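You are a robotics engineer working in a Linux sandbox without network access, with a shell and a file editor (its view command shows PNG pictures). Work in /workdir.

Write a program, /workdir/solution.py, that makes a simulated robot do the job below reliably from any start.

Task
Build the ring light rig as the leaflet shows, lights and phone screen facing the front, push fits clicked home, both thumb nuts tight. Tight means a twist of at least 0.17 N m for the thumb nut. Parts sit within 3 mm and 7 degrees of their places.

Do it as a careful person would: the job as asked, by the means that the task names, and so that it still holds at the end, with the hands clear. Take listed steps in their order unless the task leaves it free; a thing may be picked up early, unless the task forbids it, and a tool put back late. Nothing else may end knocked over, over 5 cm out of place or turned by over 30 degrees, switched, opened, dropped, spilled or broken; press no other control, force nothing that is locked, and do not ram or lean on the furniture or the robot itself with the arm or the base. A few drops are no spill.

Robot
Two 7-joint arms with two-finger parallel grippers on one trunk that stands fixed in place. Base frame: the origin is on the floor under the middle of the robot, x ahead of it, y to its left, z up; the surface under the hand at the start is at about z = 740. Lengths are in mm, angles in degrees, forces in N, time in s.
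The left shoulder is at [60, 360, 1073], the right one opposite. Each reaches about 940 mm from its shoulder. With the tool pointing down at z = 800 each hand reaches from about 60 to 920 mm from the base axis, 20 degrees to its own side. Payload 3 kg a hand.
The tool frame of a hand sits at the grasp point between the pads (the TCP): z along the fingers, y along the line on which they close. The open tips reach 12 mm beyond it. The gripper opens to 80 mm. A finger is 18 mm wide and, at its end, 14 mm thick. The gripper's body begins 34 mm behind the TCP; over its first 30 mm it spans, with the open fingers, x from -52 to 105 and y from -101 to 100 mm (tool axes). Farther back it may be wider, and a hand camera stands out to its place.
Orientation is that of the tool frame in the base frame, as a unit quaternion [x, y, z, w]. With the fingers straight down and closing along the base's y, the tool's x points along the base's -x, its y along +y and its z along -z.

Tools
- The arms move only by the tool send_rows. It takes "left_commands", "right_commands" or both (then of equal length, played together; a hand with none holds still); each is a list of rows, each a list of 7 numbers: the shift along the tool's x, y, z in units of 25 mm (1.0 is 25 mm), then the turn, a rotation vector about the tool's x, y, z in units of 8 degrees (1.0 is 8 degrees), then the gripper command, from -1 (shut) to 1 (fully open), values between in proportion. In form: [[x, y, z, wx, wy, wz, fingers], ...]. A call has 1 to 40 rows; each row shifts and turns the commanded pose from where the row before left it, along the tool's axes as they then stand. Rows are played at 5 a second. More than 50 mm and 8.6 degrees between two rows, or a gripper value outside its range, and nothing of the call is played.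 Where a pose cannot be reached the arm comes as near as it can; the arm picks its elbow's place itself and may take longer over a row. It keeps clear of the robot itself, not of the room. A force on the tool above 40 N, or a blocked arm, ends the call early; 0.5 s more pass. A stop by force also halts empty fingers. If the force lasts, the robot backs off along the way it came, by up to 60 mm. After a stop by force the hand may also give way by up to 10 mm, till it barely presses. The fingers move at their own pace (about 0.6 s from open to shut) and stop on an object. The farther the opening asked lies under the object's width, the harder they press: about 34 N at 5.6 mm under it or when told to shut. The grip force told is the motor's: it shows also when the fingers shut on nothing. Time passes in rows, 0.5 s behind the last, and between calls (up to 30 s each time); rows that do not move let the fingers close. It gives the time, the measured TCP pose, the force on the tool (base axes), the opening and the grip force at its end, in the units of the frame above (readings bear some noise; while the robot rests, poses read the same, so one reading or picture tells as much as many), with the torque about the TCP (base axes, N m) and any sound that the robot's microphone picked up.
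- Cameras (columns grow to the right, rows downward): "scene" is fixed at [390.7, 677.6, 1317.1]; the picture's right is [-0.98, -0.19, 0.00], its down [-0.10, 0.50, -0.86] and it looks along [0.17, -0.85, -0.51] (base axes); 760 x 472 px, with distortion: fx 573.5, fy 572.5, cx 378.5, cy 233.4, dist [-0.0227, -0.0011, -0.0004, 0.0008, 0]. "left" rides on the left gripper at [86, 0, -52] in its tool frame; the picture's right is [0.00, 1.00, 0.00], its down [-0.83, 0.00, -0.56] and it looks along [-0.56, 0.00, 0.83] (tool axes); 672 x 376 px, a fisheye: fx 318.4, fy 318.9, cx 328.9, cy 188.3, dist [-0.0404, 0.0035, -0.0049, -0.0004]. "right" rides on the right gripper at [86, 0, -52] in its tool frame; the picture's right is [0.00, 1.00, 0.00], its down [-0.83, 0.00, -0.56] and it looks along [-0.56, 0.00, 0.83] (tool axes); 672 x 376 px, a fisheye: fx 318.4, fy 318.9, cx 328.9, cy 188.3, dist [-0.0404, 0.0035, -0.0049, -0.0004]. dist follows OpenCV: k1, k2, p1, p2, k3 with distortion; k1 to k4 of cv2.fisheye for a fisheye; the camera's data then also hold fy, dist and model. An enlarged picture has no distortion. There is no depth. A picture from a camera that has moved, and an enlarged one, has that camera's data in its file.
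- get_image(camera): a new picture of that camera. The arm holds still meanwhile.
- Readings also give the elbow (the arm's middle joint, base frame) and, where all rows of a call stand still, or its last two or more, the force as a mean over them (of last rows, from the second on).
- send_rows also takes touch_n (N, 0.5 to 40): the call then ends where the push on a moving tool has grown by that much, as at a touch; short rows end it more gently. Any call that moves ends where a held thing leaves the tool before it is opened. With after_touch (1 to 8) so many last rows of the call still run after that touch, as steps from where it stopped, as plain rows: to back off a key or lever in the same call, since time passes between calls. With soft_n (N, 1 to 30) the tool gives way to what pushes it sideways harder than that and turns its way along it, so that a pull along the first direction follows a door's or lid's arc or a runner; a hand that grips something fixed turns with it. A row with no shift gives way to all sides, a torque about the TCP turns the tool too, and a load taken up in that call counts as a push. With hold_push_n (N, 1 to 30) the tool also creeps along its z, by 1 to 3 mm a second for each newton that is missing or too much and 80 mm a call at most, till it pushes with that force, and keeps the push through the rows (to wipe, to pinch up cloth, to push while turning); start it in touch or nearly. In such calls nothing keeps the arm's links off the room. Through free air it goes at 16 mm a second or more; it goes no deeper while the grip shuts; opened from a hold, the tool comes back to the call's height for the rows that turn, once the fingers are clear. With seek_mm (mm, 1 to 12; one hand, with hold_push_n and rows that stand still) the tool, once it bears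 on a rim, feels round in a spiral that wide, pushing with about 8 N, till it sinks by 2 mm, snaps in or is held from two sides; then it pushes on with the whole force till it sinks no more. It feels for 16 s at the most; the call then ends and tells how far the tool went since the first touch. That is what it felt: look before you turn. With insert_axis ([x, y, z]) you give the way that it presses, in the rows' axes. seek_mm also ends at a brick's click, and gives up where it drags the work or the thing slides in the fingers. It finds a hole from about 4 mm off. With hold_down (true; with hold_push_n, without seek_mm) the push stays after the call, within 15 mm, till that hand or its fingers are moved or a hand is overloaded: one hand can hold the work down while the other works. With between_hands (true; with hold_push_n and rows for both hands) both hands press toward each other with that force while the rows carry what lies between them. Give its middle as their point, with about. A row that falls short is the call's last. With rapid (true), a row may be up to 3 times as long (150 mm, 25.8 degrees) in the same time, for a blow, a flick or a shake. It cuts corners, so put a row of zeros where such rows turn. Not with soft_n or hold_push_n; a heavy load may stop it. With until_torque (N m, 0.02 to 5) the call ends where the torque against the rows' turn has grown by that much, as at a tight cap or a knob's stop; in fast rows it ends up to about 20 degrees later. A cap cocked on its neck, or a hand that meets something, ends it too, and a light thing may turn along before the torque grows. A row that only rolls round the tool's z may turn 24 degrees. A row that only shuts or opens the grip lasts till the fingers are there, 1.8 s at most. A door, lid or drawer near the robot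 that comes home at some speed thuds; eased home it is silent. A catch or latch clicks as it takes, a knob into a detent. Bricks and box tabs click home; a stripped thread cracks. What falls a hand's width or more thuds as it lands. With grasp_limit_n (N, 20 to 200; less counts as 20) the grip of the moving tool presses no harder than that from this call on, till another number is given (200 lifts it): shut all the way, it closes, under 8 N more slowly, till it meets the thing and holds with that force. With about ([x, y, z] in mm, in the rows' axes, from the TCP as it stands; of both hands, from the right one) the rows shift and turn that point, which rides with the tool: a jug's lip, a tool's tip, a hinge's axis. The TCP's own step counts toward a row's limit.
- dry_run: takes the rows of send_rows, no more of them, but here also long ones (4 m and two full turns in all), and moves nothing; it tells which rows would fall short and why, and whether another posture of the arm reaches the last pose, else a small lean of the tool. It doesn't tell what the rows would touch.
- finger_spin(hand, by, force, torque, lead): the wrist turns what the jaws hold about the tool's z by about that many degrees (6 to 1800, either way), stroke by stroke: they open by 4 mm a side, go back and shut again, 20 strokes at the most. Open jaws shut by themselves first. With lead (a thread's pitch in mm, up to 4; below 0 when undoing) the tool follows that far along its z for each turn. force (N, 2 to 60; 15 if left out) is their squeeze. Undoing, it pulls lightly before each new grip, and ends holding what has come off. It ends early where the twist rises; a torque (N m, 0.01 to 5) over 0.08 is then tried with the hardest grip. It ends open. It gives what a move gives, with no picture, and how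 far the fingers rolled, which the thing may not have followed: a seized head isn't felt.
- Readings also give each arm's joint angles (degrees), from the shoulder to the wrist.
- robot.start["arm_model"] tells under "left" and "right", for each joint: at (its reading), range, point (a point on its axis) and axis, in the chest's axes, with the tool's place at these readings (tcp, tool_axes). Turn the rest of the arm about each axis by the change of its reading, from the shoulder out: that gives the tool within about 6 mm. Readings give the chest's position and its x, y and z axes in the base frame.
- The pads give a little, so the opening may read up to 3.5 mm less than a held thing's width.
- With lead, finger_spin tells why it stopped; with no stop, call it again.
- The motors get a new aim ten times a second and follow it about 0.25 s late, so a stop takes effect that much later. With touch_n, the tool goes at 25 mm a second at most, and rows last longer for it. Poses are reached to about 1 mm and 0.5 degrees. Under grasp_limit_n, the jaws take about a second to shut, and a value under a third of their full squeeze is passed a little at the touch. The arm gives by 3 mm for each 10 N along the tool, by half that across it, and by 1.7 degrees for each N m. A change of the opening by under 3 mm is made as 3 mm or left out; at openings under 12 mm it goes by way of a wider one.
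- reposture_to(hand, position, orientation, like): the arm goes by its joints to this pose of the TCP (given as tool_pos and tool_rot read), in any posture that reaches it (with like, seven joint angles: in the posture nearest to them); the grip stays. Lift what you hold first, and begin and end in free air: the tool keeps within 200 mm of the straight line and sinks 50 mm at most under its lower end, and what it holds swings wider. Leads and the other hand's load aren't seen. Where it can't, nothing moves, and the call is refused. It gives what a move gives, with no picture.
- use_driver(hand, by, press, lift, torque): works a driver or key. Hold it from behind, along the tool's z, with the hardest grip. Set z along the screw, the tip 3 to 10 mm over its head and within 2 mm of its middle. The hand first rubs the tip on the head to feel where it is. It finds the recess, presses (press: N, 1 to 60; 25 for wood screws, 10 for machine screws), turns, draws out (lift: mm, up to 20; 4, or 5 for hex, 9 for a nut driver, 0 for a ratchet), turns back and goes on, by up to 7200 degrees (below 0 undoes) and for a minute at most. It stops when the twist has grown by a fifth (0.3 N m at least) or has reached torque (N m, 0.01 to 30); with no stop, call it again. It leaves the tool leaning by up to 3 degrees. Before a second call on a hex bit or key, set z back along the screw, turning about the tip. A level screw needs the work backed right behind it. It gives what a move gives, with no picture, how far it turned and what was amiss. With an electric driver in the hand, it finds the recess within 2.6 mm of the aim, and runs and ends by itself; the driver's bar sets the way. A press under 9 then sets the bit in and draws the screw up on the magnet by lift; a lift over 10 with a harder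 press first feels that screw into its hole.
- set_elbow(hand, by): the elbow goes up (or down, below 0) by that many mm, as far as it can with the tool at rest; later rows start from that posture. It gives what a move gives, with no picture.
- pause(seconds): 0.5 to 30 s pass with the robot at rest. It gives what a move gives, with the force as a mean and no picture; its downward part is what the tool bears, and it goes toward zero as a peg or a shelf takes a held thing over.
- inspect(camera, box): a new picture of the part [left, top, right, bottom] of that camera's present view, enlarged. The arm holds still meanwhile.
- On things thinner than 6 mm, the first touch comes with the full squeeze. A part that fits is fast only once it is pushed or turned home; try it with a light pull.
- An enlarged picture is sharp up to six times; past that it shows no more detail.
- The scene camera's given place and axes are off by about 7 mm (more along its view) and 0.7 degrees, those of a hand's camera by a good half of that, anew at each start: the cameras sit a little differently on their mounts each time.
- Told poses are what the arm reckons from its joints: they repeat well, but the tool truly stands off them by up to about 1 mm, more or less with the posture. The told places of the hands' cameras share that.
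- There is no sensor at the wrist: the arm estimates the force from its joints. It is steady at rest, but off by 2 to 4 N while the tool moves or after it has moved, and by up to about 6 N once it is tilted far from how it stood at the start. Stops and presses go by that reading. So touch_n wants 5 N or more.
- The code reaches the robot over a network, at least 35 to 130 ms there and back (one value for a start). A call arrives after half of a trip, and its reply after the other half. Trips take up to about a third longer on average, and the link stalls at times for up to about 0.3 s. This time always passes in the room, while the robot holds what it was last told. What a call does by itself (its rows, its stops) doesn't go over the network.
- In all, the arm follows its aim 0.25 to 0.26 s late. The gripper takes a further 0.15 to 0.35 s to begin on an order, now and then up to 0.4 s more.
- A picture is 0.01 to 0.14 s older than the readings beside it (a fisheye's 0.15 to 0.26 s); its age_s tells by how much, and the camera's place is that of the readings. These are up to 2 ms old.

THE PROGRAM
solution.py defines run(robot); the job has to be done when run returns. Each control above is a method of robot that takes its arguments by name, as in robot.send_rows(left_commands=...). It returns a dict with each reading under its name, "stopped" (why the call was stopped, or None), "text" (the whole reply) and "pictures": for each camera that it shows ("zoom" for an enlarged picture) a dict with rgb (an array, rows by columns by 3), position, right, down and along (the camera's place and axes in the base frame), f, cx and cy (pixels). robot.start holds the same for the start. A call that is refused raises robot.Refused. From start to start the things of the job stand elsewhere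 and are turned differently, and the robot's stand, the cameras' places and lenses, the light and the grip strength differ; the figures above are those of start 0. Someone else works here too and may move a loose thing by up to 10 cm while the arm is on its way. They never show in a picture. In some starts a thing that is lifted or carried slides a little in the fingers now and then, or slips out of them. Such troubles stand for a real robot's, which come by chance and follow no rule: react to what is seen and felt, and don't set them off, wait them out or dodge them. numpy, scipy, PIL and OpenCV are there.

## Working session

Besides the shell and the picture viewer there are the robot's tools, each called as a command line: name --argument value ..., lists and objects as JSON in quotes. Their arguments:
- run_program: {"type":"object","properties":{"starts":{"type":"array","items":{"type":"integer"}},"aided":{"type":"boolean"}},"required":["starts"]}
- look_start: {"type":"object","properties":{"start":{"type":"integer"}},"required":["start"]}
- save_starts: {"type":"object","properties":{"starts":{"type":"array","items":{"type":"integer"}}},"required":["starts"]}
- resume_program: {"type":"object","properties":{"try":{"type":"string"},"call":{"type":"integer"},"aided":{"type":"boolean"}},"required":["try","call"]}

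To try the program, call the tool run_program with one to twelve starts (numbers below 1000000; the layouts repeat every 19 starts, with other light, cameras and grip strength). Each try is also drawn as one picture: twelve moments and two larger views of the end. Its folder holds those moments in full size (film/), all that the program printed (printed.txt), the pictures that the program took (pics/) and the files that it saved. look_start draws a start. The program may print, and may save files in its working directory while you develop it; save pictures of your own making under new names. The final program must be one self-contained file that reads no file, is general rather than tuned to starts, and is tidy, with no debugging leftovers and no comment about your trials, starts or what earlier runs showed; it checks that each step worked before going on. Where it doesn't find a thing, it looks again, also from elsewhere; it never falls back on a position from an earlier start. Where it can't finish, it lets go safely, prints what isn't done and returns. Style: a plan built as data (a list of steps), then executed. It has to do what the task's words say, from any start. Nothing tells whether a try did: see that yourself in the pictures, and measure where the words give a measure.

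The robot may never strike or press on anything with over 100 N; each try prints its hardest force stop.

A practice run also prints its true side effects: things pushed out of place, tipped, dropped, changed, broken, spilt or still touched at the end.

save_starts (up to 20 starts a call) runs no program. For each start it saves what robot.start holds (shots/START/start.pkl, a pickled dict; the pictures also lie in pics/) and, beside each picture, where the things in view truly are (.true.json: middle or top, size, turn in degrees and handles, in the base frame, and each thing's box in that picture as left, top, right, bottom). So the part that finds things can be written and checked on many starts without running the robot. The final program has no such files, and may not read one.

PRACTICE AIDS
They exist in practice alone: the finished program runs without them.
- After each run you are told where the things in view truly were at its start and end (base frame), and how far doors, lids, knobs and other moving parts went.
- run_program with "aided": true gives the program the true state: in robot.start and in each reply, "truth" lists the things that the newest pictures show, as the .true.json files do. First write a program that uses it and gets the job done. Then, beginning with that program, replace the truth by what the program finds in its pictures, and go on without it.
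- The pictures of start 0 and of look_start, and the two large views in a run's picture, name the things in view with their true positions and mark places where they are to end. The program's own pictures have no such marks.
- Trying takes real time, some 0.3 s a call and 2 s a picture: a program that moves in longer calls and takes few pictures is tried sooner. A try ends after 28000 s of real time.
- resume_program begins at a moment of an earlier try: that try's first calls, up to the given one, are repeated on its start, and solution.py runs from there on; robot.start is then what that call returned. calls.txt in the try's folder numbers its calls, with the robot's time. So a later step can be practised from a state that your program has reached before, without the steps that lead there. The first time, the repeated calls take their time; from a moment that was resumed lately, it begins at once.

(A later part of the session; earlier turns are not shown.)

run_program --starts '[2]' --aided true

```text
start 2: the program ran to its end; ended at 304 s after 115 calls; force stops 5, the hardest at 190 N; side effects: none; picture: runs/006_start2/film.png
truly, at the start (base frame, mm): weighted base middle [674.0, -246.0, 761.0], turned 179.0 degrees; cross bar middle [687.0, 94.0, 756.0], turned 106.0 degrees; microphone holder middle [564.0, -358.0, 756.0], turned -7.0 degrees; fill light middle [516.0, 88.0, 766.0], turned -154.0 degrees; pink phone middle [718.0, -420.0, 823.0], turned -66.0 degrees; square column middle [478.0, -417.0, 802.0], turned -86.0 degrees; thumb nut middle [539.0, -226.0, 748.0], turned -50.0 degrees; thumb nut middle [428.0, -228.0, 748.0], turned -82.0 degrees; microphone middle [733.0, -116.0, 751.0], turned -47.0 degrees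; foam windshield middle [558.0, -114.0, 758.0], turned 12.0 degrees; ring light middle [603.0, -592.0, 752.0], turned -88.0 degrees; phone cradle middle [425.0, -525.0, 753.0], turned 1.0 degrees; phone rest middle [718.0, -420.0, 755.0], turned -66.0 degrees
truly, at the end (base frame, mm): weighted base middle [673.0, -246.0, 761.0], turned 179.0 degrees; cross bar middle [690.0, -345.0, 770.0], turned -37.0 degrees; microphone holder middle [564.0, -358.0, 756.0], turned -7.0 degrees; fill light middle [516.0, 88.0, 766.0], turned -154.0 degrees; pink phone middle [718.0, -420.0, 823.0], turned -66.0 degrees; square column middle [571.0, -229.0, 752.0], turned -2.0 degrees; thumb nut middle [745.0, -254.0, 768.0], turned -156.0 degrees; thumb nut middle [428.0, -228.0, 748.0], turned -82.0 degrees; microphone middle [733.0, -116.0, 751.0], turned -47.0 degrees; foam windshield middle [558.0, -114.0, 758.0], turned 12.0 degrees; ring light middle [603.0, -592.0, 752.0], turned -88.0 degrees; phone cradle middle [425.0, -525.0, 753.0], turned 1.0 degrees; leaflet middle [964.0, -255.0, 873.0], turned -90.0 degrees; phone rest middle [718.0, -420.0, 755.0], turned -66.0 degrees
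40.0, 756.0]}]
spin t 296.5 [742.7, -257.3, 816.8] F [0.2, -0.4, 0.5] M [-0.27, -0.05, 0.12] w 0.0 21.6 stopped the jaws are shut, and hold nothing ['stops so far: 5, the hardest at 190 N', 'fingers rolled: 0.0', 'strokes: 0', 'stopped: the jaws are shut, and hold nothing'] ['stops so far', 'fingers rolled', 'strokes']
  rel [ -1.1  -0.1 -66.2   0.    0.   70. ]
[{'name': 'thumb nut', 'centre': [745.0, -254.0, 768.0], 'size': [25.0, 25.0, 16.0], 'yaw': -156.0, 'tilt': 0, 'foot_top_z': [760.0, 776.0]}, {'name': 'thumb nut', 'centre': [428.0, -228.0, 748.0], 'size': [25.0, 25.0, 16.0], 'yaw': -82.0, 'tilt': 0, 'foot_top_z': [740.0, 756.0]}]
spin t 298.6 [742.6, -257.3, 816.8] F [0.1, -0.3, 0.7] M [-0.29, -0.06, 0.13] w 0.0 21.7 stopped the jaws are shut, and hold nothing ['stops so far: 5, the hardest at 190 N', 'fingers rolled: 0.0', 'strokes: 0', 'stopped: the jaws are shut, and hold nothing'] ['stops so far', 'fingers rolled', 'strokes']
  rel [ -1.2  -0.1 -66.2   0.    0.   70. ]
[{'name': 'thumb nut', 'centre': [745.0, -254.0, 768.0], 'size': [25.0, 25.0, 16.0], 'yaw': -156.0, 'tilt': 0, 'foot_top_z': [760.0, 776.0]}, {'name': 'thumb nut', 'centre': [428.0, -228.0, 748.0], 'size': [25.0, 25.0, 16.0], 'yaw': -82.0, 'tilt': 0, 'foot_top_z': [740.0, 756.0]}]
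spin t 300.7 [742.6, -257.2, 816.8] F [0.3, -0.3, 0.6] M [-0.28, -0.06, 0.11] w 0.0 22.1 stopped the jaws are shut, and hold nothing ['stops so far: 5, the hardest at 190 N', 'fingers rolled: 0.0', 'strokes: 0', 'stopped: the jaws are shut, and hold nothing'] ['stops so far', 'fingers rolled', 'strokes']
  rel [ -1.2   0.  -66.2   0.    0.   70. ]
[{'name': 'thumb nut', 'centre': [745.0, -254.0, 768.0], 'size': [25.0, 25.0, 16.0], 'yaw': -156.0, 'tilt': 0, 'foot_top_z': [760.0, 776.0]}, {'name': 'thumb nut', 'centre': [428.0, -228.0, 748.0], 'size': [25.0, 25.0, 16.0], 'yaw': -82.0, 'tilt': 0, 'foot_top_z': [740.0, 756.0]}]
grip t 302.1 [742.6, -257.3, 816.8] F [0.2, -0.4, 0.7] M [-0.28, -0.06, 0.13] w 40.0 0.0 stopped None ['stops so far: 5, the hardest at 190 N'] ['stops so far']
right go [ 742.6 -257.3  916.8] err [-0.5 -0.3  0.4] [-0.  -0.2  0. ] F [-0.4, -1.2, -1.5] j [-4.5, 35.0, 15.6, 92.8, -11.1, 53.6, -55.1] t 303.5
[{'name': 'thumb nut', 'centre': [745.0, -254.0, 768.0], 'size': [25.0, 25.0, 16.0], 'yaw': -156.0, 'tilt': 0, 'foot_top_z': [760.0, 776.0]}, {'name': 'thumb nut', 'centre': [428.0, -228.0, 748.0], 'size': [25.0, 25.0, 16.0], 'yaw': -82.0, 'tilt': 0, 'foot_top_z': [740.0, 756.0]}]
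```

```bash
cd /workdir; R=$(ls -d runs/* | tail -1); grep -v '^right go' $R/printed.txt | cut -c1-420
```

```text
rep left dq 42.0 t 1.9 err [0.49 0.28] qerr [ 0.2  0.1 -0.4 -0.1 -0.1  0.1 -0.2] None
rep right dq 93.0 t 3.0 err [0.47 0.16] qerr [ 2.3 -0.1 -2.2 -0.  -1.  -0.   0.8] None
grip t 6.0 [478.1, -417.2, 993.8] F [-1.6, -2.1, 1.2] M [0.31, -0.1, -0.08] w 40.0 0.0 stopped None [] []
grip t 9.6 [478.1, -417.3, 843.1] F [-2.0, -0.3, -0.2] M [-0.06, -0.15, 0.06] w 13.9 38.1 stopped None [] []
lifted t 11.6 [478.4, -417.1, 1044.1] F [1.1, -1.3, 0.3] M [0.13, 0.03, 0.0] w 13.9 37.5 stopped None [] []
rep right dq 40.0 t 2.6 err [0.96 0.25] qerr [-2.4 -0.   2.6  0.1 -1.3  0.   0.6] None
hover t 17.3 [674.2, -255.2, 890.4] F [-0.4, 0.1, -0.6] M [0.03, -0.07, -0.01] w 13.9 38.3 stopped None [] []
seek t 36.1 [674.9, -255.4, 863.6] F [-3.8, 3.5, 8.2] M [0.28, 0.14, -0.03] w 13.9 38.0 stopped None ['the right tool went since the first touch: [0.2, -0.1, -0.6]'] ['the right tool went since the first touch']
  rel [-1.3  0.6  1.6 -0.2  0.4 -0.1]
after t 37.2 [674.9, -255.5, 863.6] F [-3.3, 3.4, 7.3] M [0.29, 0.08, -0.01] w 13.9 38.3 stopped None [] []
  rel [-1.2  0.6  1.6 -0.2  0.4 -0.3]
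grip t 38.7 [674.7, -255.5, 863.6] F [-1.7, 1.7, 1.1] M [0.04, -0.09, -0.04] w 40.0 0.0 stopped None [] []
[{'name': 'square column', 'centre': [674.0, -256.0, 823.0], 'size': [24.0, 24.0, 124.0], 'yaw': -91.0, 'tilt': 0, 'foot_top_z': [761.0, 885.0]}]
rep right dq 42.0 t 2.0 err [1.03 0.13] qerr [-0.3  0.1  0.6 -0.1 -0.5  0.2  0.4] None
grip t 43.0 [656.7, 113.3, 904.0] F [0.5, -0.7, -0.3] M [0.16, -0.02, -0.02] w 60.0 0.1 stopped None [] []
grip t 47.2 [656.5, 112.6, 753.6] F [-1.3, -0.4, 0.2] M [0.27, 0.0, -0.11] w 35.9 37.9 stopped None [] []
lifted t 49.1 [656.9, 113.6, 953.0] F [0.8, 0.5, -1.5] M [-0.08, 0.1, -0.02] w 35.9 37.7 stopped None [] []
rep right dq 102.0 t 3.2 err [0.91 0.39] qerr [-2.1  0.1  2.1 -0.3 -0.7  0.4  0.6] None
hover t 54.7 [647.6, -255.5, 899.1] F [-0.5, 0.2, -1.7] M [0.01, -0.16, 0.1] w 35.9 37.7 stopped None [] []
seek t 73.9 [644.2, -255.3, 863.8] F [0.5, -0.2, 6.4] M [0.22, -0.39, 0.13] w 35.9 37.9 stopped None ['the right tool went since the first touch: [-4.1, -0.2, -0.6]'] ['the right tool went since the first touch']
  rel [ 2.3  0.   3.  -0.2  1.4 -0.6]
after t 74.9 [644.2, -255.3, 863.8] F [0.5, -0.2, 6.4] M [0.24, -0.4, 0.13] w 35.9 37.8 stopped None [] []
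  rel [ 2.3  0.   3.  -0.2  1.4 -0.6]
grip t 76.3 [644.4, -255.3, 864.0] F [-1.1, -1.0, -0.1] M [0.07, -0.07, 0.13] w 59.8 0.1 stopped None [] []
[{'name': 'cross bar', 'centre': [675.0, -232.0, 867.0], 'size': [290.0, 84.0, 31.0], 'yaw': 179.0, 'tilt': 1, 'foot_top_z': [850.0, 883.0]}]
rep right dq 174.0 t 4.9 err [0.31 0.2 ] qerr [ 6.6 -0.  -6.6  0.1  0.6 -0.2 -0.5] None
grip t 83.4 [537.9, -354.8, 915.9] F [1.2, -0.4, -0.1] M [0.16, 0.08, 0.1] w 54.8 0.1 stopped None [] []
STOP stopped in row 3 (right hand): the force on the tool passed its limit at 71 N (the readings are from after the stop); the commanded pose is now the measured one
STOP stopped in row 4 (right hand): the force on the tool passed its limit at 49 N (the readings are from after the stop); the commanded pose is now the measured one
grip t 87.5 [541.3, -355.2, 812.2] F [-1.3, 0.5, 1.1] M [0.17, -0.13, -0.05] w 0.0 29.0 stopped None ['stops so far: 2, the hardest at 71 N'] ['stops so far']
lifted t 89.2 [538.2, -353.9, 965.9] F [0.7, -0.5, -0.6] M [-0.05, -0.03, -0.05] w 0.0 29.2 stopped None ['stops so far: 2, the hardest at 71 N'] ['stops so far']
rep right dq 177.0 t 4.9 err [0.59 0.26] qerr [-1.5  0.3  2.2 -0.2 -1.5  0.3  0.4] None
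hover t 96.5 [799.7, -257.9, 908.6] F [-0.4, -0.4, 0.8] M [0.17, 0.06, 0.08] w 0.0 29.8 stopped None ['stops so far: 2, the hardest at 71 N'] ['stops so far']
STOP stopped in row 5 (right hand): it sank and bears again, or is held from two sides; the commanded pose is now the measured one
seek t 106.2 [802.9, -259.2, 852.1] F [2.7, -0.9, 1.8] M [-0.01, 0.2, -0.12] w 0.0 29.4 stopped stopped in row 5 (right hand): it sank and bears again, or is held from two sides; the commanded pose is now the measured one ['the right tool went since the first touch: [3.0, -0.4, -2.6]', 'stops so far: 2, the hardest at 71 N', 'stopped in row 5 (right hand): it sank and bears again, or is held from two sides; the comma
  rel [ -3.3   1.  -34.2   0.2   0.3  -0. ]
after t 107.2 [802.7, -259.3, 851.8] F [3.5, 0.5, 2.9] M [0.18, 0.14, 0.05] w 0.0 29.2 stopped None ['stops so far: 2, the hardest at 71 N'] ['stops so far']
  rel [ -3.1   1.1 -34.5   0.2   0.3  -0. ]
grip t 114.0 [803.4, -259.2, 853.5] F [1.8, -0.1, 4.8] M [0.09, 0.24, -0.07] w 4.6 0.0 stopped None ['stops so far: 2, the hardest at 71 N'] ['stops so far']
[{'name': 'microphone holder', 'centre': [564.0, -358.0, 756.0], 'size': [88.0, 28.0, 32.0], 'yaw': -7.0, 'tilt': 0, 'foot_top_z': [740.0, 772.0]}]
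rep right dq 189.0 t 7.7 err [0.25 0.53] qerr [ 0.4  0.2 -0.4 -0.4  0.2  0.7 -0.2] None
grip t 132.4 [500.8, 80.3, 925.7] F [-0.5, -0.1, -2.4] M [-0.15, 0.03, 0.06] w 4.6 0.1 stopped None ['stops so far: 2, the hardest at 71 N'] ['stops so far']
STOP stopped in row 3 (right hand): the force on the tool passed its limit at 190 N (the readings are from after the stop); the commanded pose is now the measured one
STOP stopped in row 4 (right hand): the force on the tool passed its limit at 50 N (the readings are from after the stop); the commanded pose is now the measured one
grip t 140.5 [504.9, 84.5, 817.3] F [0.4, -1.2, 3.4] M [0.05, 0.22, 0.13] w 1.9 0.1 stopped None ['stops so far: 4, the hardest at 190 N'] ['stops so far']
lifted t 142.3 [499.6, 80.1, 974.9] F [0.1, 0.0, -2.1] M [-0.07, 0.3, -0.02] w 1.9 0.1 stopped None ['stops so far: 4, the hardest at 190 N'] ['stops so far']
rep right dq 29.0 t 1.7 err [1.43 0.33] qerr [ 9.3  0.1 -9.5 -0.1  0.2  0.2 -0.3] None
hover t 146.4 [554.0, -252.7, 919.8] F [0.3, -0.9, -1.8] M [0.15, 0.38, 0.05] w 1.9 0.1 stopped None ['stops so far: 4, the hardest at 190 N'] ['stops so far']
seek t 159.0 [554.3, -253.1, 839.3] F [-1.2, -0.2, -0.9] M [0.15, 0.09, 0.03] w 1.9 0.1 stopped None ['stops so far: 4, the hardest at 190 N'] ['stops so far']
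  rel [ -0.5  -0.6 -56.6   0.3   0.1  -0. ]
after t 160.1 [554.3, -253.1, 839.3] F [-1.2, -0.2, -1.0] M [0.13, 0.11, 0.03] w 1.9 0.0 stopped None ['stops so far: 4, the hardest at 190 N'] ['stops so far']
  rel [ -0.5  -0.6 -56.6   0.3   0.1  -0. ]
grip t 172.1 [554.4, -252.9, 838.5] F [-1.7, 0.5, -1.7] M [0.01, 0.18, 0.1] w 4.6 0.0 stopped None ['stops so far: 4, the hardest at 190 N'] ['stops so far']
[{'name': 'fill light', 'centre': [516.0, 88.0, 766.0], 'size': [95.0, 28.0, 52.0], 'yaw': -154.0, 'tilt': 0, 'foot_top_z': [740.0, 792.0]}]
rep right dq 23.0 t 2.6 err [0.87 0.57] qerr [ 0.4  0.3 -0.6 -0.4  0.   0.5 -0.2] None
grip t 180.8 [428.0, -228.1, 906.4] F [-0.3, -0.1, 0.6] M [0.05, 0.43, 0.12] w 4.6 0.0 stopped None ['stops so far: 4, the hardest at 190 N'] ['stops so far']
STOP stopped in row 3 (right hand): the force on the tool passed its limit at 48 N (the readings are from after the stop); the commanded pose is now the measured one
grip t 189.4 [430.6, -227.6, 784.0] F [-1.9, 0.4, 2.2] M [0.06, -0.27, 0.07] w 0.4 0.1 stopped None ['stops so far: 5, the hardest at 190 N'] ['stops so far']
lifted t 191.1 [427.9, -227.5, 956.3] F [-1.4, -0.7, -1.7] M [0.2, 0.0, 0.18] w 0.6 0.1 stopped None ['stops so far: 5, the hardest at 190 N'] ['stops so far']
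rep right dq 31.0 t 1.8 err [0.86 0.2 ] qerr [ 0.1  0.1 -0.2 -0.   0.2  0.  -0.2] None
hover t 195.4 [603.0, -254.1, 900.4] F [-0.6, -1.7, -1.3] M [0.14, 0.17, -0.08] w 0.8 0.0 stopped None ['stops so far: 5, the hardest at 190 N'] ['stops so far']
seek t 208.1 [603.4, -254.7, 820.7] F [-1.2, -1.3, 2.3] M [0.14, -0.08, 0.01] w 0.8 0.1 stopped None ['stops so far: 5, the hardest at 190 N'] ['stops so far']
  rel [ -0.4   0.1 -62.3   0.1   0.    0. ]
after t 209.1 [603.4, -254.7, 820.7] F [-1.1, -1.3, 2.4] M [0.09, -0.07, -0.01] w 0.8 0.0 stopped None ['stops so far: 5, the hardest at 190 N'] ['stops so far']
  rel [ -0.4   0.1 -62.3   0.1   0.    0. ]
spin t 228.4 [603.3, -254.7, 816.5] F [-2.0, -1.9, -0.6] M [0.25, -0.14, -0.03] w 0.0 7.3 stopped the grip shut on nothing ['stops so far: 5, the hardest at 190 N', 'fingers rolled: 130.0', 'strokes: 2', 'stopped: the grip shut on nothing'] ['stops so far', 'fingers rolled', 'strokes']
  rel [ -0.4  -0.  -66.5  -0.5  -0.1  49.8]
[{'name': 'thumb nut', 'centre': [537.0, -223.0, 748.0], 'size': [25.0, 25.0, 16.0], 'yaw': -56.0, 'tilt': 0, 'foot_top_z': [740.0, 756.0]}, {'name': 'thumb nut', 'centre': [428.0, -228.0, 748.0], 'size': [25.0, 25.0, 16.0], 'yaw': -82.0, 'tilt': 0, 'foot_top_z': [740.0, 756.0]}]
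spin t 230.5 [603.3, -254.7, 816.5] F [-1.9, -1.9, -0.6] M [0.23, -0.14, -0.03] w 0.0 7.7 stopped the jaws are shut, and hold nothing ['stops so far: 5, the hardest at 190 N', 'fingers rolled: 0.0', 'strokes: 0', 'stopped: the jaws are shut, and hold nothing'] ['stops so far', 'fingers rolled', 'strokes']
  rel [ -0.4  -0.  -66.5  -0.5  -0.1  49.8]
[{'name': 'thumb nut', 'centre': [537.0, -223.0, 748.0], 'size': [25.0, 25.0, 16.0], 'yaw': -56.0, 'tilt': 0, 'foot_top_z': [740.0, 756.0]}, {'name': 'thumb nut', 'centre': [428.0, -228.0, 748.0], 'size': [25.0, 25.0, 16.0], 'yaw': -82.0, 'tilt': 0, 'foot_top_z': [740.0, 756.0]}]
spin t 232.6 [603.3, -254.7, 816.5] F [-1.9, -1.9, -0.6] M [0.25, -0.13, -0.05] w 0.0 7.3 stopped the jaws are shut, and hold nothing ['stops so far: 5, the hardest at 190 N', 'fingers rolled: 0.0', 'strokes: 0', 'stopped: the jaws are shut, and hold nothing'] ['stops so far', 'fingers rolled', 'strokes']
  rel [ -0.4  -0.  -66.5  -0.5  -0.1  49.8]
[{'name': 'thumb nut', 'centre': [537.0, -223.0, 748.0], 'size': [25.0, 25.0, 16.0], 'yaw': -56.0, 'tilt': 0, 'foot_top_z': [740.0, 756.0]}, {'name': 'thumb nut', 'centre': [428.0, -228.0, 748.0], 'size': [25.0, 25.0, 16.0], 'yaw': -82.0, 'tilt': 0, 'foot_top_z': [740.0, 756.0]}]
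spin t 234.7 [603.3, -254.7, 816.5] F [-1.9, -1.9, -0.6] M [0.23, -0.15, -0.03] w 0.0 7.5 stopped the jaws are shut, and hold nothing ['stops so far: 5, the hardest at 190 N', 'fingers rolled: 0.0', 'strokes: 0', 'stopped: the jaws are shut, and hold nothing'] ['stops so far', 'fingers rolled', 'strokes']
  rel [ -0.4  -0.  -66.5  -0.5  -0.1  49.8]
[{'name': 'thumb nut', 'centre': [537.0, -223.0, 748.0], 'size': [25.0, 25.0, 16.0], 'yaw': -56.0, 'tilt': 0, 'foot_top_z': [740.0, 756.0]}, {'name': 'thumb nut', 'centre': [428.0, -228.0, 748.0], 'size': [25.0, 25.0, 16.0], 'yaw': -82.0, 'tilt': 0, 'foot_top_z': [740.0, 756.0]}]
spin t 236.8 [603.3, -254.7, 816.5] F [-2.0, -1.8, -0.6] M [0.24, -0.15, -0.03] w 0.0 7.3 stopped the jaws are shut, and hold nothing ['stops so far: 5, the hardest at 190 N', 'fingers rolled: 0.0', 'strokes: 0', 'stopped: the jaws are shut, and hold nothing'] ['stops so far', 'fingers rolled', 'strokes']
  rel [ -0.4  -0.  -66.5  -0.5  -0.1  49.8]
[{'name': 'thumb nut', 'centre': [537.0, -223.0, 748.0], 'size': [25.0, 25.0, 16.0], 'yaw': -56.0, 'tilt': 0, 'foot_top_z': [740.0, 756.0]}, {'name': 'thumb nut', 'centre': [428.0, -228.0, 748.0], 'size': [25.0, 25.0, 16.0], 'yaw': -82.0, 'tilt': 0, 'foot_top_z': [740.0, 756.0]}]
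spin t 238.9 [603.3, -254.7, 816.5] F [-2.0, -2.0, -0.6] M [0.27, -0.16, -0.03] w 0.0 7.1 stopped the jaws are shut, and hold nothing ['stops so far: 5, the hardest at 190 N', 'fingers rolled: 0.0', 'strokes: 0', 'stopped: the jaws are shut, and hold nothing'] ['stops so far', 'fingers rolled', 'strokes']
  rel [ -0.4  -0.  -66.5  -0.5  -0.1  49.8]
[{'name': 'thumb nut', 'centre': [537.0, -223.0, 748.0], 'size': [25.0, 25.0, 16.0], 'yaw': -56.0, 'tilt': 0, 'foot_top_z': [740.0, 756.0]}, {'name': 'thumb nut', 'centre': [428.0, -228.0, 748.0], 'size': [25.0, 25.0, 16.0], 'yaw': -82.0, 'tilt': 0, 'foot_top_z': [740.0, 756.0]}]
grip t 240.1 [603.3, -254.7, 816.5] F [-1.9, -1.9, -0.6] M [0.24, -0.15, -0.03] w 40.0 0.1 stopped None ['stops so far: 5, the hardest at 190 N'] ['stops so far']
[{'name': 'thumb nut', 'centre': [537.0, -223.0, 748.0], 'size': [25.0, 25.0, 16.0], 'yaw': -56.0, 'tilt': 0, 'foot_top_z': [740.0, 756.0]}, {'name': 'thumb nut', 'centre': [428.0, -228.0, 748.0], 'size': [25.0, 25.0, 16.0], 'yaw': -82.0, 'tilt': 0, 'foot_top_z': [740.0, 756.0]}]
rep right dq 54.0 t 2.0 err [0.64 0.34] qerr [ 3.6 -0.1 -3.6  0.1  0.8 -0.1 -0.5] None
grip t 244.5 [539.3, -226.3, 907.5] F [-0.7, -1.1, -1.9] M [0.08, -0.15, 0.01] w 49.9 0.1 stopped None ['stops so far: 5, the hardest at 190 N'] ['stops so far']
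grip t 248.2 [539.1, -226.3, 756.4] F [-1.5, 0.1, 1.1] M [-0.07, 0.06, 0.08] w 24.4 38.5 stopped None ['stops so far: 5, the hardest at 190 N'] ['stops so far']
lifted t 250.2 [538.7, -226.4, 957.3] F [-1.2, -0.4, -3.0] M [-0.05, -0.06, 0.06] w 24.4 37.8 stopped None ['stops so far: 5, the hardest at 190 N'] ['stops so far']
rep right dq 46.0 t 2.0 err [0.79 0.28] qerr [-0.6 -0.1  0.8  0.3 -0.3 -0.4  0.3] None
hover t 254.6 [743.2, -257.1, 900.7] F [-1.0, -0.2, 0.9] M [0.05, 0.04, 0.04] w 24.4 38.1 stopped None ['stops so far: 5, the hardest at 190 N'] ['stops so far']
seek t 267.2 [742.3, -257.1, 820.1] F [0.7, -1.2, 0.5] M [0.13, 0.05, 0.02] w 24.4 38.0 stopped None ['stops so far: 5, the hardest at 190 N'] ['stops so far']
  rel [ -1.5  -0.  -62.9  -0.5   0.1  -0.1]
after t 268.3 [742.4, -257.1, 820.2] F [0.7, -1.2, 0.5] M [0.13, 0.04, 0.02] w 24.4 37.6 stopped None ['stops so far: 5, the hardest at 190 N'] ['stops so far']
  rel [ -1.4  -0.  -62.8  -0.5   0.1  -0.1]
spin t 290.2 [742.6, -257.2, 816.8] F [0.2, -0.4, 0.7] M [-0.24, -0.06, 0.12] w 0.0 22.0 stopped the grip shut on nothing ['stops so far: 5, the hardest at 190 N', 'fingers rolled: 110.0', 'strokes: 2', 'stopped: the grip shut on nothing'] ['stops so far', 'fingers rolled', 'strokes']
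  rel [ -1.2   0.  -66.2   0.    0.   70. ]
[{'name': 'thumb nut', 'centre': [745.0, -254.0, 768.0], 'size': [25.0, 25.0, 16.0], 'yaw': -156.0, 'tilt': 0, 'foot_top_z': [760.0, 776.0]}, {'name': 'thumb nut', 'centre': [428.0, -228.0, 748.0], 'size': [25.0, 25.0, 16.0], 'yaw': -82.0, 'tilt': 0, 'foot_top_z': [740.0, 756.0]}]
spin t 292.3 [742.6, -257.3, 816.8] F [0.3, -0.4, 0.6] M [-0.27, -0.06, 0.12] w 0.0 21.7 stopped the jaws are shut, and hold nothing ['stops so far: 5, the hardest at 190 N', 'fingers rolled: 0.0', 'strokes: 0', 'stopped: the jaws are shut, and hold nothing'] ['stops so far', 'fingers rolled', 'strokes']
  rel [ -1.2  -0.1 -66.2   0.    0.   70. ]
[{'name': 'thumb nut', 'centre': [745.0, -254.0, 768.0], 'size': [25.0, 25.0, 16.0], 'yaw': -156.0, 'tilt': 0, 'foot_top_z': [760.0, 776.0]}, {'name': 'thumb nut', 'centre': [428.0, -228.0, 748.0], 'size': [25.0, 25.0, 16.0], 'yaw': -82.0, 'tilt': 0, 'foot_top_z': [740.0, 756.0]}]
spin t 294.4 [742.6, -257.2, 816.8] F [0.3, -0.4, 0.6] M [-0.28, -0.07, 0.13] w 0.0 21.9 stopped the jaws are shut, and hold nothing ['stops so far: 5, the hardest at 190 N', 'fingers rolled: 0.0', 'strokes: 0', 'stopped: the jaws are shut, and hold nothing'] ['stops so far', 'fingers rolled', 'strokes']
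  rel [ -1.2   0.  -66.2   0.    0.   70. ]
[{'name': 'thumb nut', 'centre': [745.0, -254.0, 768.0], 'size': [25.0, 25.0, 16.0], 'yaw': -156.0, 'tilt': 0, 'foot_top_z': [760.0, 776.0]}, {'name': 'thumb nut', 'centre': [428.0, -228.0, 748.0], 'size': [25.0, 25.0, 16.0], 'yaw': -82.0, 'tilt': 0, 'foot_top_z': [740.0, 756.0]}]
spin t 296.5 [742.7, -257.3, 816.8] F [0.2, -0.4, 0.5] M [-0.27, -0.05, 0.12] w 0.0 21.6 stopped the jaws are shut, and hold nothing ['stops so far: 5, the hardest at 190 N', 'fingers rolled: 0.0', 'strokes: 0', 'stopped: the jaws are shut, and hold nothing'] ['stops so far', 'fingers rolled', 'strokes']
  rel [ -1.1  -0.1 -66.2   0.    0.   70. ]
[{'name': 'thumb nut', 'centre': [745.0, -254.0, 768.0], 'size': [25.0, 25.0, 16.0], 'yaw': -156.0, 'tilt': 0, 'foot_top_z': [760.0, 776.0]}, {'name': 'thumb nut', 'centre': [428.0, -228.0, 748.0], 'size': [25.0, 25.0, 16.0], 'yaw': -82.0, 'tilt': 0, 'foot_top_z': [740.0, 756.0]}]
spin t 298.6 [742.6, -257.3, 816.8] F [0.1, -0.3, 0.7] M [-0.29, -0.06, 0.13] w 0.0 21.7 stopped the jaws are shut, and hold nothing ['stops so far: 5, the hardest at 190 N', 'fingers rolled: 0.0', 'strokes: 0', 'stopped: the jaws are shut, and hold nothing'] ['stops so far', 'fingers rolled', 'strokes']
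  rel [ -1.2  -0.1 -66.2   0.    0.   70. ]
[{'name': 'thumb nut', 'centre': [745.0, -254.0, 768.0], 'size': [25.0, 25.0, 16.0], 'yaw': -156.0, 'tilt': 0, 'foot_top_z': [760.0, 776.0]}, {'name': 'thumb nut', 'centre': [428.0, -228.0, 748.0], 'size': [25.0, 25.0, 16.0], 'yaw': -82.0, 'tilt': 0, 'foot_top_z': [740.0, 756.0]}]
spin t 300.7 [742.6, -257.2, 816.8] F [0.3, -0.3, 0.6] M [-0.28, -0.06, 0.11] w 0.0 22.1 stopped the jaws are shut, and hold nothing ['stops so far: 5, the hardest at 190 N', 'fingers rolled: 0.0', 'strokes: 0', 'stopped: the jaws are shut, and hold nothing'] ['stops so far', 'fingers rolled', 'strokes']
  rel [ -1.2   0.  -66.2   0.    0.   70. ]
[{'name': 'thumb nut', 'centre': [745.0, -254.0, 768.0], 'size': [25.0, 25.0, 16.0], 'yaw': -156.0, 'tilt': 0, 'foot_top_z': [760.0, 776.0]}, {'name': 'thumb nut', 'centre': [428.0, -228.0, 748.0], 'size': [25.0, 25.0, 16.0], 'yaw': -82.0, 'tilt': 0, 'foot_top_z': [740.0, 756.0]}]
grip t 302.1 [742.6, -257.3, 816.8] F [0.2, -0.4, 0.7] M [-0.28, -0.06, 0.13] w 40.0 0.0 stopped None ['stops so far: 5, the hardest at 190 N'] ['stops so far']
[{'name': 'thumb nut', 'centre': [745.0, -254.0, 768.0], 'size': [25.0, 25.0, 16.0], 'yaw': -156.0, 'tilt': 0, 'foot_top_z': [760.0, 776.0]}, {'name': 'thumb nut', 'centre': [428.0, -228.0, 748.0], 'size': [25.0, 25.0, 16.0], 'yaw': -82.0, 'tilt': 0, 'foot_top_z': [740.0, 756.0]}]
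```

```bash
cd /workdir && ls -la . src dev runs && wc -l src/* dev/*.py
```

```text
.:
total 64
drwxr-xr-x  8 agent agent  4096 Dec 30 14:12 .
drwxr-xr-x 22 root  root   4096 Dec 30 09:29 ..
drwxr-xr-x  2 agent agent  4096 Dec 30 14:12 dev
drwxr-xr-x  2 agent agent  4096 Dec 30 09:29 pics
drwxr-xr-x  7 agent agent  4096 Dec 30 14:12 runs
drwxr-xr-x 21 agent agent  4096 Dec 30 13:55 shots
-rw-r--r--  1 agent agent 28667 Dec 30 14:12 solution.py
drwxr-xr-x  2 agent agent  4096 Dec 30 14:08 src
drwxr-xr-x  3 agent agent  4096 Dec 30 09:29 start0

dev:
total 63804
drwxr-xr-x 2 agent agent     4096 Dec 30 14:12 .
drwxr-xr-x 8 agent agent     4096 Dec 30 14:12 ..
-rw-r--r-- 1 agent agent     3321 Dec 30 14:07 ba.py
-rw-r--r-- 1 agent agent     2304 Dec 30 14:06 ba0.pkl
-rw-r--r-- 1 agent agent     1621 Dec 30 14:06 ba0.py
-rw-r--r-- 1 agent agent 44726259 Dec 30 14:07 ba1.pkl
-rw-r--r-- 1 agent agent     1027 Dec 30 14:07 ba1.py
-rw-r--r-- 1 agent agent     3569 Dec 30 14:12 base.py
-rw-r--r-- 1 agent agent     4671 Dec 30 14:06 dims.py
-rw-r--r-- 1 agent agent      779 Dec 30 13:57 e1.py
-rw-r--r-- 1 agent agent     1632 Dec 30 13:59 e2.py
-rw-r--r-- 1 agent agent     2344 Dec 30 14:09 e3.py
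-rw-r--r-- 1 agent agent     2331 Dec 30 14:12 e4.py
-rw-r--r-- 1 agent agent      829 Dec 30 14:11 g1.py
-rw-r--r-- 1 agent agent       83 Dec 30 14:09 head.py
-rw-r--r-- 1 agent agent     1283 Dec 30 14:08 k1.py
-rw-r--r-- 1 agent agent      419 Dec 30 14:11 k2.py
-rw-r--r-- 1 agent agent  2151119 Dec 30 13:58 leafrow0.png
-rw-r--r-- 1 agent agent  2282314 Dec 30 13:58 leafrow1.png
-rw-r--r-- 1 agent agent  2196085 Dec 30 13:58 leafrow2.png
-rw-r--r-- 1 agent agent  1774433 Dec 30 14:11 m1.png
-rw-r--r-- 1 agent agent  2281818 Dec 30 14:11 m2.png
-rw-r--r-- 1 agent agent  3420679 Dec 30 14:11 m3.png
-rw-r--r-- 1 agent agent  2638179 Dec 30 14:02 m4.png
-rw-r--r-- 1 agent agent  3753983 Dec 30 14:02 m5.png
-rw-r--r-- 1 agent agent      594 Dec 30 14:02 mont.py
-rw-r--r-- 1 agent agent     1990 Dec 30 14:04 t1.py
-rw-r--r-- 1 agent agent      648 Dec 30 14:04 tri.py

runs:
total 28
drwxr-xr-x 7 agent agent 4096 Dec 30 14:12 .
drwxr-xr-x 8 agent agent 4096 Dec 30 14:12 ..
drwxr-xr-x 4 agent agent 4096 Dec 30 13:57 002_start0
drwxr-xr-x 4 agent agent 4096 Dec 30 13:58 003_start0
drwxr-xr-x 4 agent agent 4096 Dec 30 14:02 004_start0
drwxr-xr-x 4 agent agent 4096 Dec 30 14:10 005_start4
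drwxr-xr-x 4 agent agent 4096 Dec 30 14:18 006_start2

src:
total 36
drwxr-xr-x 2 agent agent 4096 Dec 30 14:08 .
drwxr-xr-x 8 agent agent 4096 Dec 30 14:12 ..
-rw-r--r-- 1 agent agent 9818 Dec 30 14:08 10_geometry.py
-rw-r--r-- 1 agent agent 8072 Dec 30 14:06 30_views.py
-rw-r--r-- 1 agent agent 4794 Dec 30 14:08 40_kinematics.py
  218 src/10_geometry.py
  149 src/30_views.py
   86 src/40_kinematics.py
   52 dev/ba.py
   28 dev/ba0.py
   17 dev/ba1.py
   61 dev/base.py
   73 dev/dims.py
   17 dev/e1.py
   27 dev/e2.py
   34 dev/e3.py
   32 dev/e4.py
   14 dev/g1.py
    2 dev/head.py
   22 dev/k1.py
    7 dev/k2.py
   11 dev/mont.py
   31 dev/t1.py
   13 dev/tri.py
  894 total
```

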